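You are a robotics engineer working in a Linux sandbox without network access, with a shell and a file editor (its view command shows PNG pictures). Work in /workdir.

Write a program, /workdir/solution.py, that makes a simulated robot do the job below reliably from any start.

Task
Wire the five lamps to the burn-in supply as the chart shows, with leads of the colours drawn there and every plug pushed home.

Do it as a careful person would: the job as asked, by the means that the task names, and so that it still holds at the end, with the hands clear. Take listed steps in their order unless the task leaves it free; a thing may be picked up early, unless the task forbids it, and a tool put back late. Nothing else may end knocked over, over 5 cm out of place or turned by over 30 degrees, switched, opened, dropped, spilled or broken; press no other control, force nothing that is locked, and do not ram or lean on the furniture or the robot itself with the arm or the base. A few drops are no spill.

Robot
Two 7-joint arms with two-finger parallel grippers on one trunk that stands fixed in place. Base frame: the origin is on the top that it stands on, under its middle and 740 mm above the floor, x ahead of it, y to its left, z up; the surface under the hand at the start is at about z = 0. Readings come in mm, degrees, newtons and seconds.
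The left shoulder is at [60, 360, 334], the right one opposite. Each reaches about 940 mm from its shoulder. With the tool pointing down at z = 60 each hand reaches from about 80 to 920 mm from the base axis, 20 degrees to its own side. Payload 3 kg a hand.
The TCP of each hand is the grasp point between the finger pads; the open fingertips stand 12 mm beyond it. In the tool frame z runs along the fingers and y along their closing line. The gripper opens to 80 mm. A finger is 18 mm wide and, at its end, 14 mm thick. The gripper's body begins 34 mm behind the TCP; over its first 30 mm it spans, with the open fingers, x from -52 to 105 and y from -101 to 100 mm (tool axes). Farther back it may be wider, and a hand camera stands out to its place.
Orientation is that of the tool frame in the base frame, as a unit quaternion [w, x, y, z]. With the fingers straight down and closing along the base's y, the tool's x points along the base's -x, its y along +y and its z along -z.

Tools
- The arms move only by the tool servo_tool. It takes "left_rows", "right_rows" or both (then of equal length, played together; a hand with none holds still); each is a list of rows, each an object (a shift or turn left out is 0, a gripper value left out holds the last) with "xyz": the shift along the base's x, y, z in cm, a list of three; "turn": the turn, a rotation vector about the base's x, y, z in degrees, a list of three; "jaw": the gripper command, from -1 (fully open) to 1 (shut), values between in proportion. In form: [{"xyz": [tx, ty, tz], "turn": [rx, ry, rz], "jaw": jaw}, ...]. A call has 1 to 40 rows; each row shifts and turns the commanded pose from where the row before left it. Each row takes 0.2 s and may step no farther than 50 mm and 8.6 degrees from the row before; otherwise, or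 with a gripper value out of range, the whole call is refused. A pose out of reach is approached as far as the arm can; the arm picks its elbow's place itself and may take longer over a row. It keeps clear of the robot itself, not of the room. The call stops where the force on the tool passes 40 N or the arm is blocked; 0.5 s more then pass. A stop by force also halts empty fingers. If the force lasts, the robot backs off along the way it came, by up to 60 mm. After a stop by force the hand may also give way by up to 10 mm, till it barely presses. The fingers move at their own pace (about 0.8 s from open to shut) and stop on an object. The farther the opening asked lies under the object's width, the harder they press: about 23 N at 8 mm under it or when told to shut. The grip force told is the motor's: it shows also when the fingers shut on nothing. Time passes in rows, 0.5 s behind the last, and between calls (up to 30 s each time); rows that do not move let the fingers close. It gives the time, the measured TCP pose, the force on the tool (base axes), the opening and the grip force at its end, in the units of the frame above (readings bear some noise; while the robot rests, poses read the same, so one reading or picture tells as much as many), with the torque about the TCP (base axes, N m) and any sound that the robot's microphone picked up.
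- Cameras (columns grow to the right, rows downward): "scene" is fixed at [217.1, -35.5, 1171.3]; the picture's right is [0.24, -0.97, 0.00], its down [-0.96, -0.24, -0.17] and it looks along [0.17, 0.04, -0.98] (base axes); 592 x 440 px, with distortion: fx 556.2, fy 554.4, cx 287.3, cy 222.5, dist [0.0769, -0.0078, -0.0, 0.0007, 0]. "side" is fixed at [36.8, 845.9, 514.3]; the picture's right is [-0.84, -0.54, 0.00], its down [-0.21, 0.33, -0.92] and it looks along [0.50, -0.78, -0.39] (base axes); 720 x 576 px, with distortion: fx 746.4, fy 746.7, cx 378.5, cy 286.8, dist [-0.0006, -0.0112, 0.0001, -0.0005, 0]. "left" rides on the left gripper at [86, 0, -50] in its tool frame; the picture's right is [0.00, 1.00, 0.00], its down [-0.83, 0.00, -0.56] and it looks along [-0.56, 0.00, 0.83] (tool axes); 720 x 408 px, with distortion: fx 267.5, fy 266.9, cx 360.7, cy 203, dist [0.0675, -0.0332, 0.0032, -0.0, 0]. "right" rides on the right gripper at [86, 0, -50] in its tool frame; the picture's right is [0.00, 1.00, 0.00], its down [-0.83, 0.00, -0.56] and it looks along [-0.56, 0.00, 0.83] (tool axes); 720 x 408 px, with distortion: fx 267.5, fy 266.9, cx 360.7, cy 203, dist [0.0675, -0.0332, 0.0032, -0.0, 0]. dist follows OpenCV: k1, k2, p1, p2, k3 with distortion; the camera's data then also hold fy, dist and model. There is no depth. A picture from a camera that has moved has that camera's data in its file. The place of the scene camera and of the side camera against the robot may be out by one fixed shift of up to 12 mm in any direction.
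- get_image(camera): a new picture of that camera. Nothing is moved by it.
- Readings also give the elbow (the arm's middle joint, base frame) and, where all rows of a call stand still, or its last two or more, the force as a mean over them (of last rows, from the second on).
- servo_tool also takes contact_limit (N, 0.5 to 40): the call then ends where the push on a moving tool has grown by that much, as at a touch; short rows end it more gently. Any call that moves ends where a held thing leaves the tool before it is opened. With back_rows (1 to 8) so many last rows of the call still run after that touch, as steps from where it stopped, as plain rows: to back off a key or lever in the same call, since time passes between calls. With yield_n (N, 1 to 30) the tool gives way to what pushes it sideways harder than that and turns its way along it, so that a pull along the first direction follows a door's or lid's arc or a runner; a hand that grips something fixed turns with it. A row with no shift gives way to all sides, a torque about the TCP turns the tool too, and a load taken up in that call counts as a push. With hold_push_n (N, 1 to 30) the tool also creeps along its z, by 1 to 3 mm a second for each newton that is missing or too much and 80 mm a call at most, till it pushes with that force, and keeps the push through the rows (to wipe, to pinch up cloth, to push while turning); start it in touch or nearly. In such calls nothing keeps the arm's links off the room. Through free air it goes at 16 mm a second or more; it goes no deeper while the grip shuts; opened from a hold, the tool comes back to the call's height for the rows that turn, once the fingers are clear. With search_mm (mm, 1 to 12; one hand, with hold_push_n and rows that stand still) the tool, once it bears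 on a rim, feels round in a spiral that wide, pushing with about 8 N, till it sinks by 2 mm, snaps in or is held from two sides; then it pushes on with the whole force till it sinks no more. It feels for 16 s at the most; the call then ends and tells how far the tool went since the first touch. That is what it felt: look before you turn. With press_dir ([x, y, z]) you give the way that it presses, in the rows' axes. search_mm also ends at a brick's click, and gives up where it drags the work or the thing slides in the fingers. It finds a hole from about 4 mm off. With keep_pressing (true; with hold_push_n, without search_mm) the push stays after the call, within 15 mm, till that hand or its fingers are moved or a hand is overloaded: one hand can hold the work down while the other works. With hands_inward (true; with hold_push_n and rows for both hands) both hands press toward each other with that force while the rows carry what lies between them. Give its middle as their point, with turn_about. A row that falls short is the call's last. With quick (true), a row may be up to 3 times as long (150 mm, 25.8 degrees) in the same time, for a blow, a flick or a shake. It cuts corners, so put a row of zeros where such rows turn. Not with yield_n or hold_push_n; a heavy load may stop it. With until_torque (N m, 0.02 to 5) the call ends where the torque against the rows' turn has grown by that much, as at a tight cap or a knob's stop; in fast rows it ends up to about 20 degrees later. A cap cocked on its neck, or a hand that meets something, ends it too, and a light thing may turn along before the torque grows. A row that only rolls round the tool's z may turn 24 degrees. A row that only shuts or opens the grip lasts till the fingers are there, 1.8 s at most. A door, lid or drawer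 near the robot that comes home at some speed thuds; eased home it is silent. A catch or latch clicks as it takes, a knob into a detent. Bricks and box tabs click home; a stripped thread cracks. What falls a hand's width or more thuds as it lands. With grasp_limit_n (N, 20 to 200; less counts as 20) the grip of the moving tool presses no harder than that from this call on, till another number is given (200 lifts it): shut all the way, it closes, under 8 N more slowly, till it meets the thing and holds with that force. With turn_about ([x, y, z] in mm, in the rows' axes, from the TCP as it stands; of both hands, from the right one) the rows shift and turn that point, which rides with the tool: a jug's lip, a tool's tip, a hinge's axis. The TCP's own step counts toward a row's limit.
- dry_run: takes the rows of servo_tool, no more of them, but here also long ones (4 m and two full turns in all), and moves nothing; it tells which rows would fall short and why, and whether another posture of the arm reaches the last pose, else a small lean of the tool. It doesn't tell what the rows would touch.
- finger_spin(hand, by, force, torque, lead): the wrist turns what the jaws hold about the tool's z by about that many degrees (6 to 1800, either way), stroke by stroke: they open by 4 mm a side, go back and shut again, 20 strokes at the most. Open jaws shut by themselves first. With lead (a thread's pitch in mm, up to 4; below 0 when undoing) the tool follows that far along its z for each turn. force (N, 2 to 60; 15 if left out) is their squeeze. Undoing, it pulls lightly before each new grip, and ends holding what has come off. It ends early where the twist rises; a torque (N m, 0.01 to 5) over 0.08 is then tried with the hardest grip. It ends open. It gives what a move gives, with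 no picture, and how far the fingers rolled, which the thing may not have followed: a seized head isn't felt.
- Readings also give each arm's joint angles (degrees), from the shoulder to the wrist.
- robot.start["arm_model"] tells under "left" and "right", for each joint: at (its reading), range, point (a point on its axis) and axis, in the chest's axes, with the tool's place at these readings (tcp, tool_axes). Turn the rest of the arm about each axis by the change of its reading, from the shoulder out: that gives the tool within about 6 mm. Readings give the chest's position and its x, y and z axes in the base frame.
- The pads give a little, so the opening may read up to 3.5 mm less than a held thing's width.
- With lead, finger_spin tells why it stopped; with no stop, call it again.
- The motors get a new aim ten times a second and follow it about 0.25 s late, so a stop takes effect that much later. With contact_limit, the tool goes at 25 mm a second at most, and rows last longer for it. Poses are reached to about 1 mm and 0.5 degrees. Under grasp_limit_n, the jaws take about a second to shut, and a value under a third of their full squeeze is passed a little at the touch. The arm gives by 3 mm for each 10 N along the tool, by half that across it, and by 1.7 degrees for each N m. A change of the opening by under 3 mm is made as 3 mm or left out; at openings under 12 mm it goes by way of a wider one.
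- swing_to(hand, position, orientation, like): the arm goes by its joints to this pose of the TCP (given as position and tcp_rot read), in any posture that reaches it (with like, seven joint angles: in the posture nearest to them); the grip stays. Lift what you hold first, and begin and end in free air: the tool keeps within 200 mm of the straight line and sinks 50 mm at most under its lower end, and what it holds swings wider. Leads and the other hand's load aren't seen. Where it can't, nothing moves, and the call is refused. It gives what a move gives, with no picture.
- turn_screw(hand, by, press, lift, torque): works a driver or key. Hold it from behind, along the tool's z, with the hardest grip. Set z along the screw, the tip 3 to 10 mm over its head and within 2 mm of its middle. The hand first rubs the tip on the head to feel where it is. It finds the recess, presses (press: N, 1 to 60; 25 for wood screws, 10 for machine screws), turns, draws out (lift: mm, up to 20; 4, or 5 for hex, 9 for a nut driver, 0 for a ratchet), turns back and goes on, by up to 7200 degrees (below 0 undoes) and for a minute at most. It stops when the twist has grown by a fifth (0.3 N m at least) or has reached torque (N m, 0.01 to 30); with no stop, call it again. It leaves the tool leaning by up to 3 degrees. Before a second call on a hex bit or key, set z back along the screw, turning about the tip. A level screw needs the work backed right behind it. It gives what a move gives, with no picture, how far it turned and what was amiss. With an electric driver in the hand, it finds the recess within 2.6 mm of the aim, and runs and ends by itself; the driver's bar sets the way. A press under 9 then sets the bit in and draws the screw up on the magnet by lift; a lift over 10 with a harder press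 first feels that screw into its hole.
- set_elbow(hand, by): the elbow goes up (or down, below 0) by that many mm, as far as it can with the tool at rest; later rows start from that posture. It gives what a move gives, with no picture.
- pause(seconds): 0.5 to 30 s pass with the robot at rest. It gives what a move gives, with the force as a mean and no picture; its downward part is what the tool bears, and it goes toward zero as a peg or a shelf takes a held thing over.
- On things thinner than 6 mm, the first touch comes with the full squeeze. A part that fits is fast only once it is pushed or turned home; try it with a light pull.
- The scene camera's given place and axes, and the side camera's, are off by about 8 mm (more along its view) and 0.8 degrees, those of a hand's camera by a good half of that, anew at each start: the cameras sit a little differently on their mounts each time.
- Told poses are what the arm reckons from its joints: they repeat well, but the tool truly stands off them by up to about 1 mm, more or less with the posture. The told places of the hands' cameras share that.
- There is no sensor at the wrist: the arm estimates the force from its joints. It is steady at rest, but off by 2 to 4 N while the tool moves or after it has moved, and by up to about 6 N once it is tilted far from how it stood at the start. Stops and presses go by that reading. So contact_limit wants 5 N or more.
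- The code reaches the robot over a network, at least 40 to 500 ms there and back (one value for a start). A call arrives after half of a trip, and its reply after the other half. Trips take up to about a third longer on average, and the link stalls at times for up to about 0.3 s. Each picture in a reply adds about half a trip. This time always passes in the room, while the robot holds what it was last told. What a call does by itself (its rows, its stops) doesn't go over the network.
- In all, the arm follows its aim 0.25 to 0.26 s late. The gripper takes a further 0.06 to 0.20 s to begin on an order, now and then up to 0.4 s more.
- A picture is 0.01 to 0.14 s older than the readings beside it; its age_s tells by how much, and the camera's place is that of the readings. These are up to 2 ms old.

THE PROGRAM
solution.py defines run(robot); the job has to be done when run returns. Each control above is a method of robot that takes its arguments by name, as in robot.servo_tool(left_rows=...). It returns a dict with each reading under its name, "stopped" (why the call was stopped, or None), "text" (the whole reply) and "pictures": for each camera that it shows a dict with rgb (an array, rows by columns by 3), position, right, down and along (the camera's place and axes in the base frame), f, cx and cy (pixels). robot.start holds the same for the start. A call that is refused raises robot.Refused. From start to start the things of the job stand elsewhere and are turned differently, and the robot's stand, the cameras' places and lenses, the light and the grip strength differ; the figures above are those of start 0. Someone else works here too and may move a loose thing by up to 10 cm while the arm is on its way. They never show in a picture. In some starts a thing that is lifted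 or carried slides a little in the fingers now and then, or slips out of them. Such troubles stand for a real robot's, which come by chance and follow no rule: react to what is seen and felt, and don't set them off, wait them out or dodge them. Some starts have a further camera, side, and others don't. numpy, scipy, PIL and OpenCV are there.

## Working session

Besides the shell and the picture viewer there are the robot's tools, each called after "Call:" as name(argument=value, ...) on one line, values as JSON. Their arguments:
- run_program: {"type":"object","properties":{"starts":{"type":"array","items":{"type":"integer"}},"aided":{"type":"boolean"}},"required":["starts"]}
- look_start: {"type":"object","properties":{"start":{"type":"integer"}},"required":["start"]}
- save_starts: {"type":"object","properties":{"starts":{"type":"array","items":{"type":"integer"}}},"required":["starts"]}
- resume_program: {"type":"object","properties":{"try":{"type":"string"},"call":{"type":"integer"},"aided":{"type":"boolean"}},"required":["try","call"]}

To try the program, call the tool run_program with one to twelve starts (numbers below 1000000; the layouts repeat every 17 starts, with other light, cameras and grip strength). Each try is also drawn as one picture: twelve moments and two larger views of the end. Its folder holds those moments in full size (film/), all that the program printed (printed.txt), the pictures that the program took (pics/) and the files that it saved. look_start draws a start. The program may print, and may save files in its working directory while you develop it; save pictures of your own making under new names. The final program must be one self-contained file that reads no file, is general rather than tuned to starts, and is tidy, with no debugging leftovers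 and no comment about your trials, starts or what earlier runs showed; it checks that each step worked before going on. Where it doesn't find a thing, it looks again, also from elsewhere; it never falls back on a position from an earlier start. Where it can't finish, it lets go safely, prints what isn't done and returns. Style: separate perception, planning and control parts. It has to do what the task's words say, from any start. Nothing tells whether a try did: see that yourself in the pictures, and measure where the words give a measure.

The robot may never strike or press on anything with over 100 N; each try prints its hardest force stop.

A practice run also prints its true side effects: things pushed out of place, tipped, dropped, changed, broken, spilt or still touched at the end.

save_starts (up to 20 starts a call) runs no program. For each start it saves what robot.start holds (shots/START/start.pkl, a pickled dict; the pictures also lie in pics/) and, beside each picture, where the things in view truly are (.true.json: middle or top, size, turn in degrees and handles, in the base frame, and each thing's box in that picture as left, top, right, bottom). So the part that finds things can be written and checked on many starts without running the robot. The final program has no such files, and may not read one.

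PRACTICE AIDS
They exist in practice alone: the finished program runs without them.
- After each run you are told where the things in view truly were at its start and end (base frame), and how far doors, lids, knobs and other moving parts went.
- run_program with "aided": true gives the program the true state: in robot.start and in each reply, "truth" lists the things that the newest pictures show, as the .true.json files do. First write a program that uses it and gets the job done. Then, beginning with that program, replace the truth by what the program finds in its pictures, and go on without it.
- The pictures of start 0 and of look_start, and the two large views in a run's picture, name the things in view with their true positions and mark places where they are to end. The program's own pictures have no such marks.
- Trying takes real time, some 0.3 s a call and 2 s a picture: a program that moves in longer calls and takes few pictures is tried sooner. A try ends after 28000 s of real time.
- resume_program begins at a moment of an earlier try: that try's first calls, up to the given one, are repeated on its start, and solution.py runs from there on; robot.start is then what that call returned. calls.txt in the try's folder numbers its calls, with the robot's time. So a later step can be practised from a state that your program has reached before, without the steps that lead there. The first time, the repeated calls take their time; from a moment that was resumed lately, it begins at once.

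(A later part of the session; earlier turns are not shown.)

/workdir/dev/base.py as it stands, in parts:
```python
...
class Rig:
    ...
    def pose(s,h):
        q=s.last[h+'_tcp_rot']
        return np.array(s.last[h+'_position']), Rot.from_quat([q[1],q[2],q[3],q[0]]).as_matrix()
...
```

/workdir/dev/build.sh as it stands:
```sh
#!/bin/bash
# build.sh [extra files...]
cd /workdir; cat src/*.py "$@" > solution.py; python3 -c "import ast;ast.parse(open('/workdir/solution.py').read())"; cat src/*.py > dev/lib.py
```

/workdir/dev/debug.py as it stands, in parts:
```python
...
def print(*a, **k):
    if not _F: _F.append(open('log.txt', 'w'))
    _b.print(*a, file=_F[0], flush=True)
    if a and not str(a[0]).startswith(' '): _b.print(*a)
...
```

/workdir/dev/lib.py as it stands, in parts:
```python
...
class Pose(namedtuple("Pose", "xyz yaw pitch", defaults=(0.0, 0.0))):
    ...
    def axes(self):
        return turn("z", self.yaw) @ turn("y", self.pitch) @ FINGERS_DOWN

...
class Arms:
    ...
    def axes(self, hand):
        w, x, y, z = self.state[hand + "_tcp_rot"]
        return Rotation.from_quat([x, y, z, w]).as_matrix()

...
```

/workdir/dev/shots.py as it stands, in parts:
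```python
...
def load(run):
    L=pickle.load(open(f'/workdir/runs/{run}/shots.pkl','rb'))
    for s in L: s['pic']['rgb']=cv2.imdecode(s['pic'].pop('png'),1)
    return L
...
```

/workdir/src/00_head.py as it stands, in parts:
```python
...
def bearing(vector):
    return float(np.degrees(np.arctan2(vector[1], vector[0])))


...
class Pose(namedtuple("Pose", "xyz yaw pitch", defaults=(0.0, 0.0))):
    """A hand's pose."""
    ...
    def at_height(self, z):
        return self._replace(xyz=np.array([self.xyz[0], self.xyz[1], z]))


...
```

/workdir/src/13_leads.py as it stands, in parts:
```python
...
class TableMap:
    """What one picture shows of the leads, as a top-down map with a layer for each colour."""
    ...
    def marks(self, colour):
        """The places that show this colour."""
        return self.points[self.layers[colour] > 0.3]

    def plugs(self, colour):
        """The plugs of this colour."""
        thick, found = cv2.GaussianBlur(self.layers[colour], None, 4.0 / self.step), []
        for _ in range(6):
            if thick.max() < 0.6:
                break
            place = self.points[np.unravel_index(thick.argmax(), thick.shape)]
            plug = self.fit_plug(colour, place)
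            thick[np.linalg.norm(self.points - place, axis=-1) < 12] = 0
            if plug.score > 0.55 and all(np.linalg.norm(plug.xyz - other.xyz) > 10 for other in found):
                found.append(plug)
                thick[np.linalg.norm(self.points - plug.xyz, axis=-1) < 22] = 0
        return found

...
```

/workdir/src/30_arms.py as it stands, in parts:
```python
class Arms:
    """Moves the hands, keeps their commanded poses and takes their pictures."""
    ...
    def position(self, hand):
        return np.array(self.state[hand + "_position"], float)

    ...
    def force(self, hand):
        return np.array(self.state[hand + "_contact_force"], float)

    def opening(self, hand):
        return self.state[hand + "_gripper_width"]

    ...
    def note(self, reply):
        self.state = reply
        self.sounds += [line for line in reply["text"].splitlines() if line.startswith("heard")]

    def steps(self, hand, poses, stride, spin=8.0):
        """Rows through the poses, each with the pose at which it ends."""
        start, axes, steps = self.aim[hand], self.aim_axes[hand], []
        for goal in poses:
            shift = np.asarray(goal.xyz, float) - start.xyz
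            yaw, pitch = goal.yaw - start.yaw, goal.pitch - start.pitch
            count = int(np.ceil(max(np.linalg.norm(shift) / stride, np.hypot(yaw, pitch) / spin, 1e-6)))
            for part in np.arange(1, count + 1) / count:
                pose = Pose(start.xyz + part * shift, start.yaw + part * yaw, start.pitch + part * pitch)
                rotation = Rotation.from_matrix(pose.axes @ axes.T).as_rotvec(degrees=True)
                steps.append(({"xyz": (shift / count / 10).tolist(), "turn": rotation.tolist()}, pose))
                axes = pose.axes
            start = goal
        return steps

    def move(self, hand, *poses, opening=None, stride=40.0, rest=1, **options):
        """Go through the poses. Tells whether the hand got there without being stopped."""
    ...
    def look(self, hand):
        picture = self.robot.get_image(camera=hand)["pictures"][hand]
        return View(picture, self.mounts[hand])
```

View /workdir/v/b.png

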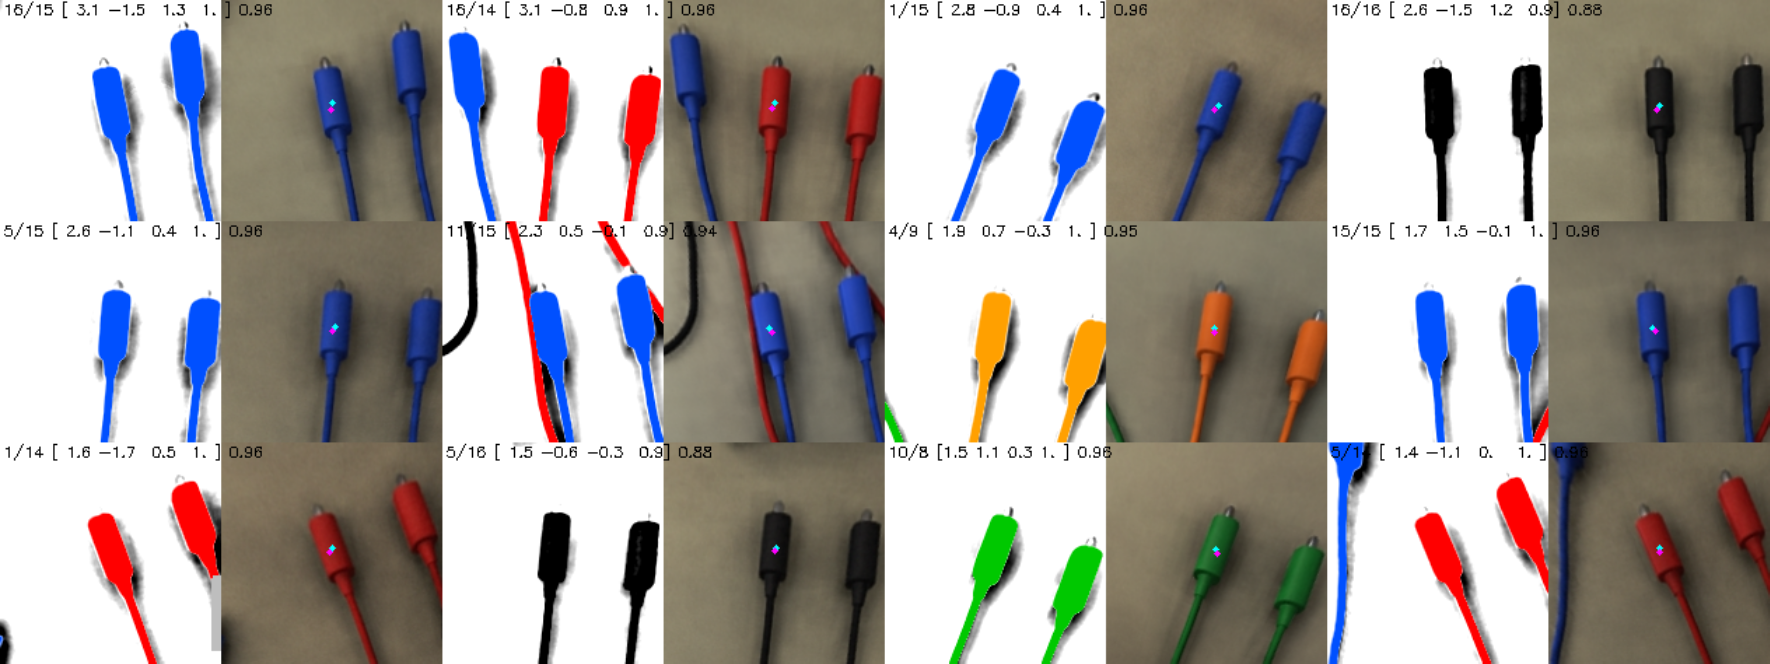

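```bash
cd /workdir; sed -i 's/plug.score > 0.55/plug.score > 0.66/' src/13_leads.py
cat > dev/x_exp.py <<'E'
def P(x,y,z,yaw=0,pitch=0): return Pose(np.array([x,y,z],float),yaw,pitch)
def run(robot):
    A = Arms(robot)
    def shot(*cams):
        for c in cams: r=robot.get_image(camera=c)
        return r['truth']
    def tr(col,cam='scene'):
        t=[(t['centre'],t['yaw']+90,t['tilt']) for t in shot(cam) if t['name']==col+' plug']; print(col,t); return t
    def dry(h,*poses):
        r=robot.dry_run(**{h+'_rows':[x for x,_ in A.steps(h,poses,150,30)]}); print('dry',r['text'][:400], [k for k in r if k not in('text','pictures')])
    def show(h): print(h,A.position(h),np.round(A.state[h+'_joint angles']),A.state[h+'_elbow'],[l for l in A.state['text'].split('\n') if 'reach' in l or 'slow' in l])
    A.move('left', A.aim['left'].at_height(400), P(300,620,480,45))
    h='right'
    A.move(h, A.aim[h].at_height(400), P(400,-360,400))
    dry(h,P(270,-280,200),P(270,-280,50),P(312,-280,50))
    dry(h,P(300,-100,200),P(270,-280,200),P(270,-280,50),P(312,-280,50))
    for p in (P(270,-280,300),P(270,-280,200),P(270,-280,100),P(270,-280,50),P(289,-280,50)): A.move(h,p); show(h)
    A.move(h,P(289,-280,200),P(400,-360,400)); show(h)
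    A.note(robot.set_elbow(hand=h,by=-150)); show(h)
    for p in (P(270,-280,300),P(270,-280,200),P(270,-280,100),P(270,-280,50),P(289,-280,50)): A.move(h,p); show(h)
    A.move(h,P(289,-280,200),P(400,-360,400)); show(h)
    for x,y in ((250,-360),(200,-200),(130,0),(150,150),(250,330),(150,-600),(400,300)):
        az=bearing([x-60,y+360]); dry(h,P(x,y,400,az/2),P(x,y,110,az/2),P(x,y,14,az/2))
    # pinch green
    L=[t for t in shot('scene') if t['name']=='green lead']; print(L)
    A.move(h,P(400,-360,380,0,20),opening=80); v=A.look(h)
    M=TableMap(v,(200,-650),(600,-380),1.0,[]); m=M.marks('green'); b=m[m[:,0]<m[:,0].min()+3].mean(0); print('bottom',b)
    p=P(b[0],b[1],110,90); A.move(h,p.at_height(300),p); v=A.look(h); show(h)
    M=TableMap(v,b-60,b+60,.7,[],2.0); m=M.marks('green'); b=m[m[:,0]<m[:,0].min()+4].mean(0); print('bottom',b)
    p=P(b[0],b[1],13,90); A.move(h,p.at_height(30),opening=20); A.move(h,p,contact_limit=6); show(h); print(A.force(h))
    A.move(h,opening=0,rest=5); print(A.opening(h),A.force(h)); A.look(h)
    A.move(h,p.at_height(100),stride=20); print(A.opening(h)); A.look(h)
    A.move(h,P(b[0]+150,b[1],280,90),stride=20); tr('green'); tr('orange'); A.look(h)
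    A.move(h,P(560,-560,280,90),stride=20); tr('green')
    A.move(h,P(560,-560,200,90),P(380,-560,25,90),stride=20); A.move(h,opening=30,rest=3); A.move(h,A.aim[h].at_height(200),P(400,-450,380,0,20),opening=80); A.look(h); tr('green','right')
E
sed -i 's/def steps(self, hand, poses, stride, spin=8.0)/def steps(self, hand, poses, stride, spin=8.0)/' src/30_arms.py; dev/build.sh dev/x_exp.py dev/debug.py
```

```text
(no output)
```

Call:
run_program(starts=[15], aided=true)

```text
start 15: the program crashed; ended at 39 s after 29 calls; force stops 0; side effects: none; picture: runs/008_start15/film.png
truly, at the start (base frame, mm): red lead middle [282.0, 126.0, 4.0]; red plug middle [406.0, 101.0, 7.0], turned -113.0 degrees; red plug middle [374.0, 59.0, 7.0], turned -107.0 degrees; blue lead middle [262.0, 157.0, 3.0]; blue plug middle [378.0, 189.0, 7.0], turned -85.0 degrees; blue plug middle [381.0, 144.0, 7.0], turned -87.0 degrees; green lead middle [386.0, -461.0, 4.0]; green plug middle [493.0, -421.0, 7.0], turned -73.0 degrees; green plug middle [506.0, -463.0, 7.0], turned -73.0 degrees; black lead middle [288.0, 360.0, 3.0]; black plug middle [408.0, 356.0, 7.0], turned -102.0 degrees; black plug middle [398.0, 313.0, 7.0], turned -103.0 degrees; orange lead middle [305.0, -431.0, 3.0]; orange plug middle [425.0, -434.0, 7.0], turned -102.0 degrees; orange plug middle [416.0, -477.0, 7.0], turned -102.0 degrees; wiring chart middle [553.0, 274.0, 133.0], turned -93.0 degrees
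truly, at the end (base frame, mm): red lead middle [282.0, 126.0, 4.0]; red plug middle [406.0, 101.0, 7.0], turned -113.0 degrees; red plug middle [374.0, 59.0, 7.0], turned -107.0 degrees; blue lead middle [262.0, 157.0, 3.0]; blue plug middle [378.0, 189.0, 7.0], turned -85.0 degrees; blue plug middle [381.0, 144.0, 7.0], turned -87.0 degrees; green lead middle [386.0, -461.0, 4.0]; green plug middle [493.0, -421.0, 7.0], turned -73.0 degrees; green plug middle [506.0, -463.0, 7.0], turned -73.0 degrees; black lead middle [288.0, 360.0, 3.0]; black plug middle [408.0, 356.0, 7.0], turned -102.0 degrees; black plug middle [398.0, 313.0, 7.0], turned -103.0 degrees; orange lead middle [305.0, -431.0, 3.0]; orange plug middle [425.0, -434.0, 7.0], turned -102.0 degrees; orange plug middle [416.0, -477.0, 7.0], turned -102.0 degrees
   801.8] [-125.  -18.   76.   27.   37.  152.  -16.] [170.1, -343.0, 640.9] ['right hand out of reach, approached as far as the arm can: row 11 (row 11: the arm is stretched; short by 19.0 mm and 0.0 degrees)']
dry every row is in reach ['stopped', 'every row is in reach', 'truth']
dry every row is in reach ['stopped', 'every row is in reach', 'truth']
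dry right hand would fall short: row 3 (row 3: the arm is stretched; short by 59.0 mm and 5.0 degrees; another posture of the arm reaches the last pose) ['stopped', 'right hand would fall short', 'truth']
dry right hand would fall short: row 3, 4, 5 (row 3: the arm is stretched; short by 139.0 mm and 10.0 degrees; another posture of the arm reaches the last pose) ['stopped', 'right hand would fall short', 'truth']
dry right hand would fall short: row 2, 3, 4, 5, 6, 7 (row 2: the arm is stretched; short by 135.0 mm and 7.0 degrees; another posture of the arm reaches the last pose) ['stopped', 'right hand would fall short', 'truth']
dry every row is in reach ['stopped', 'every row is in reach', 'truth']
dry right hand would fall short: row 1, 2, 3, 4, 5, 6, 7, 8 (row 1: the arm is stretched; short by 65.0 mm and 3.0 degrees; another posture of the arm reaches the last pose) ['stopped', 'right hand would fall short', 'truth']
[{'name': 'green lead', 'centre': [386.0, -461.0, 4.0], 'corners': [[485.0, -469.0, 7.0], [473.0, -427.0, 7.0], [314.0, -447.0, 7.0], [323.0, -499.0, 2.0]], 'top_z': 8.0}]
bottom [ 307.70731707 -458.14634146    7.        ]
right [ 294.1 -450.1  529.7] [ -73.  -51.   20.  128.   27.  118. -143.] [28.1, -162.2, 592.0] []
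real time 16 cpu 1
Traceback (most recent call last):
  File "solution.py", line 546, in run
    _run(_Spy(robot))
    ~~~~^^^^^^^^^^^^^
  File "solution.py", line 499, in run
    M=TableMap(v,b-60,b+60,.7,[],2.0); m=M.marks('green'); b=m[m[:,0]<m[:,0].min()+4].mean(0); print('bottom',b)
                                                                      ~~~~~~~~~~^^
ValueError: zero-size array to reduction operation minimum which has no identity
```

```bash
cd /workdir; grep '#' runs/008_start15/log.txt | cut -c1-300 | sed 's/F=.*j=/j=/' | head -22
```

```text
  #1 servo l t=5 p=[299.7, 620.3, 480.3] j=[-15, -41, -23, 131, -15, 88, 13]
  #2 servo r t=7 p=[399.5, -360.4, 399.8] j=[-2, -40, 1, 146, 1, 75, -1]
  #3 dry right hand would fall short: row 2, 3, 4 (row 2: joint 4 at its end (1 is at the shoulder); short by 30.0 mm and 0.0 degrees; another posture of the arm reaches the last 
  #4 dry right hand would fall short: row 5, 6, 7 (row 5: joint 2, 4 at its end (1 is at the shoulder); short by 32.0 mm and 0.0 degrees; another posture of the arm reaches the la
  #5 servo r t=9 p=[270.2, -280.2, 299.8] j=[9, -67, 12, 172, 11, 74, 11]
  #6 servo r t=11 p=[272.3, -279.3, 234.6] j=[-35, -99, 61, 174, 62, 102, -29] right hand out of reach, approached as far as the arm can: row 3 (row 3: joint 2, 4 at its end (1 is at the shoulder); short by 35.0 mm and 0.0 degrees)
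  #7 servo r t=12 p=[273.6, -278.4, 231.5] j=[-35, -98, 62, 174, 62, 102, -29] right hand out of reach, approached as far as the arm can: row 1 (row 1: joint 2, 4 at its end (1 is at the shoulder); short by 30.0 mm and 0.0 degrees)
  #8 servo r t=13 p=[274.4, -278.7, 227.6] j=[-35, -99, 63, 174, 63, 102, -30] right hand out of reach, approached as far as the arm can: row 1 (row 1: joint 2, 4 at its end (1 is at the shoulder); short by 21.0 mm and 0.0 degrees)
  #9 servo r t=14 p=[285.0, -278.8, 227.5] j=[-37, -95, 63, 172, 64, 99, -30] right hand out of reach, approached as far as the arm can: row 1 (row 1: the arm would meet the robot's body; short by 8.0 mm and 0.0 degrees)
  #10 servo r t=17 p=[395.9, -358.0, 577.9] j=[-60, -48, 32, 114, 24, 108, -29]
  #11 set_e r t=20 p=[396.3, -357.8, 577.7] j=[-118, -82, 29, 107, 50, 142, -70]
  #12 servo r t=22 p=[266.4, -278.2, 477.3] j=[-85, -98, 26, 136, 37, 135, -60]
  #13 servo r t=23 p=[266.5, -278.4, 466.2] j=[-83, -99, 27, 138, 38, 135, -59] right hand out of reach, approached as far as the arm can: row 1 (row 1: the arm would meet the robot's body; short by 22.0 mm and 0.0 degrees)
  #14 servo r t=24 p=[266.5, -278.3, 466.3] j=[-83, -99, 27, 138, 38, 135, -59] right hand out of reach, approached as far as the arm can: row 1 (row 1: the arm would meet the robot's body; short by 33.0 mm and 0.0 degrees)
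  #15 servo r t=25 p=[266.5, -278.3, 466.3] j=[-83, -99, 27, 138, 38, 135, -59] right hand out of reach, approached as far as the arm can: row 1 (row 1: the arm would meet the robot's body; short by 25.0 mm and 0.0 degrees)
  #16 servo r t=26 p=[285.2, -278.4, 466.6] j=[-83, -97, 29, 137, 40, 133, -57]
  #17 servo r t=30 p=[387.1, -352.0, 801.8] j=[-125, -18, 76, 27, 37, 152, -16] right hand out of reach, approached as far as the arm can: row 11 (row 11: the arm is stretched; short by 19.0 mm and 0.0 degrees)
  #18 dry every row is in reach
  #19 dry every row is in reach
  #20 dry right hand would fall short: row 3 (row 3: the arm is stretched; short by 59.0 mm and 5.0 degrees; another posture of the arm reaches the last pose)
  #21 dry right hand would fall short: row 3, 4, 5 (row 3: the arm is stretched; short by 139.0 mm and 10.0 degrees; another posture of the arm reaches the last pose)
  #22 dry right hand would fall short: row 2, 3, 4, 5, 6, 7 (row 2: the arm is stretched; short by 135.0 mm and 7.0 degrees; another posture of the arm reaches the last pose)
```

```bash
cd /workdir/dev; cat > kin.py <<'E'
from lib import *; import pickle
st=pickle.load(open('/workdir/shots/15/start.pkl','rb'))
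AM=st['arm_model']
def fk(h,q):
    m=AM[h]; R=np.eye(3); t=np.zeros(3); pts=[]
    for j,a in zip(m['joints'],q):
        p=np.array(j['point']); Rj=Rotation.from_rotvec(np.array(j['axis'])*np.radians(a-j['at'])).as_matrix()
        pts.append(R@p+t+[0,0,334]); t=t+R@(p-Rj@p); R=R@Rj
    return R@np.array(m['tcp'])+t+[0,0,334], R@np.array(m['tool_axes']).T, pts
def ik(h,pose,q0,fix=None):
    lo,hi=np.array([j['range'] for j in AM[h]['joints']]).T
    def f(q):
        p,R,_=fk(h,q); e=np.r_[p-pose.xyz,5*Rotation.from_matrix(R@pose.axes.T).as_rotvec(degrees=True)]
        return np.r_[e,(q[fix[0]]-fix[1])] if fix else e
    r=least_squares(f,np.clip(q0,lo+1,hi-1),bounds=(lo,hi)); return r.x,np.linalg.norm(r.fun[:6])
E
python3 - <<'E'
from kin import *
print({k:(v if k!='joints' else [(j['range'],j['axis']) for j in v]) for k,v in AM['right'].items()} if isinstance(AM['right'],dict) else AM['right'])
for z in (47,120,200):
  for pitch in (0,10):
    for j1 in (-100,-80,-60,-40,-20,20,50,70,90,110,130):
        best=None
        for j3 in (-80,0,80):
            q,e=ik('right',Pose(np.array([285,-280,z]),0,pitch),[j1,20,j3,160,0,20,0],(0,j1))
            if best is None or e<best[1]: best=(q,e)
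        if best[1]<1 and abs(best[0][0]-j1)<1: print(z,pitch,np.round(best[0]),np.round(fk('right',best[0])[2][3]))
E
```

```text
{'at': [-0.74, -23.24, 4.56, 134.45, 1.92, 68.77, 2.71], 'range': [[-164.0, 164.0], [-99.0, 99.0], [-164.0, 164.0], [6.0, 174.0], [-164.0, 164.0], [-33.0, 179.0], [-209.0, 119.0]], 'point': [[60.0, -360.0, 0.0], [60.0, -360.0, 0.0], [-64.7, -358.4, 290.4], [10.9, -352.8, 322.8], [398.1, -331.4, 260.4], [398.1, -331.4, 260.4], [485.9, -327.2, 153.4]], 'axis': [[0.0, 0.0, 1.0], [0.0129, 0.9999, 0.0], [-0.3946, 0.0051, 0.9188], [-0.0602, 0.9977, -0.0314], [0.9308, 0.0447, -0.3627], [-0.048, 0.9988, -0.0001], [-0.0007, -0.0001, -1.0]], 'slides': [False, False, False, False, False, False, False], 'tcp': [485.9, -327.2, 53.4], 'tool_axes': [[-1.0, -0.0007, 0.0007], [-0.0007, 1.0, -0.0001], [-0.0007, -0.0001, -1.0]]}Traceback (most recent call last):
  File "<stdin>", line 8, in <module>
  File "/workdir/dev/kin.py", line 11, in ik
    lo,hi=np.array([j['range'] for j in AM[h]['joints']]).T
                                        ~~~~~^^^^^^^^^^
KeyError: 'joints'
```

```bash
cd /workdir/dev; cat > kin.py <<'E'
from lib import *; import pickle
st=pickle.load(open('/workdir/shots/15/start.pkl','rb'))
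AM=st['arm_model']
def fk(h,q):
    m=AM[h]; R=np.eye(3); t=np.zeros(3); pts=[]
    RR=Rotation.from_rotvec(np.array(m['axis'])*np.radians(np.array(q)-m['at'])[:,None]).as_matrix()
    for p,Rj in zip(np.array(m['point']),RR):
        pts.append(R@p+t+[0,0,334]); t=t+R@(p-Rj@p); R=R@Rj
    return R@np.array(m['tcp'])+t+[0,0,334], R@np.array(m['tool_axes']).T, pts
def ik(h,pose,q0,fix=None):
    lo,hi=np.array(AM[h]['range']).T
    def f(q):
        p,R,_=fk(h,q); e=np.r_[p-pose.xyz,5*Rotation.from_matrix(R@pose.axes.T).as_rotvec(degrees=True)]
        return np.r_[e,(q[fix[0]]-fix[1])] if fix else e
    r=least_squares(f,np.clip(q0,lo+1,hi-1),bounds=(lo,hi),max_nfev=60); return r.x,np.linalg.norm(r.fun[:6])
E
python3 - <<'E'
from kin import *
for z in (47,200):
  for pitch in (0,10):
    for j1 in (-100,-80,-60,-40,-20,20,50,70,90,110,130):
        best=None
        for j3,j5 in ((-80,80),(0,0),(80,-80),(80,80),(-80,-80)):
            q,e=ik('right',Pose(np.array([285,-280,z]),0,pitch),[j1,20,j3,160,j5,20,0],(0,j1))
            if best is None or e<best[1]: best=(q,e)
        if best[1]<1 and abs(best[0][0]-j1)<1: print(z,pitch,np.round(best[0]),np.round(fk('right',best[0])[2][3]))
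E
```

```text
47 0 [-100.   70.   72.  174. -106.   68.   73.] [  84. -674.  419.]
47 0 [-80.  27.  70. 172. -93.  25.  81.] [ 165. -511.  603.]
47 0 [-60.  13.  55. 172. -87.  11.  81.] [ 178. -430.  630.]
47 0 [-40.   9.  36. 172. -84.   5.  80.] [ 180. -397.  635.]
47 0 [-20.   7.  18. 172. -80.   2.  78.] [ 180. -377.  637.]
47 0 [ 20.   7.  19. 174.  72.  -2. -32.] [ 160. -295.  638.]
47 0 [ 50.   7.  -9. 173.  78.   1. -37.] [ 147. -276.  638.]
47 0 [ 70.   8. -28. 172.  82.   4. -40.] [ 136. -263.  636.]
47 0 [ 90.  11. -46. 172.  86.   8. -41.] [ 120. -244.  633.]
47 0 [110.  19. -64. 172.  90.  17. -42.] [  83. -208.  622.]
47 0 [130.  46. -74. 172.  99.  44. -39.] [ -35. -123.  537.]
47 10 [-100.   85.   72.  169.  -97.   85.   68.] [  82. -686.  337.]
47 10 [-80.  29.  72. 170. -71.  31.  63.] [ 168. -521.  597.]
47 10 [-60. -37. 104. 169.  80.  44. -34.] [  26. -141.  574.]
47 10 [ 90.   6. -59. 174.  43.  15. -12.] [ 131. -284.  644.]
47 10 [110.  18. -72. 171.  65.  26. -27.] [  91. -216.  626.]
47 10 [130.  70. -76. 169.  94.  76. -36.] [-74. -76. 422.]
200 10 [-100.   95.  107.  168.  -64.  102.   71.] [  82. -686.  330.]
200 10 [-40. -79.  67. 169.  60.  92. -30.] [-125. -106.  424.]
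200 10 [-20. -53.  46. 173.  40.  68. -13.] [-125. -229.  569.]
200 10 [ 50. -50. -41. 174. -30.  62.  41.] [ -28. -550.  584.]
200 10 [ 70. -72. -64. 171. -53.  81.  60.] [  31. -657.  467.]
```

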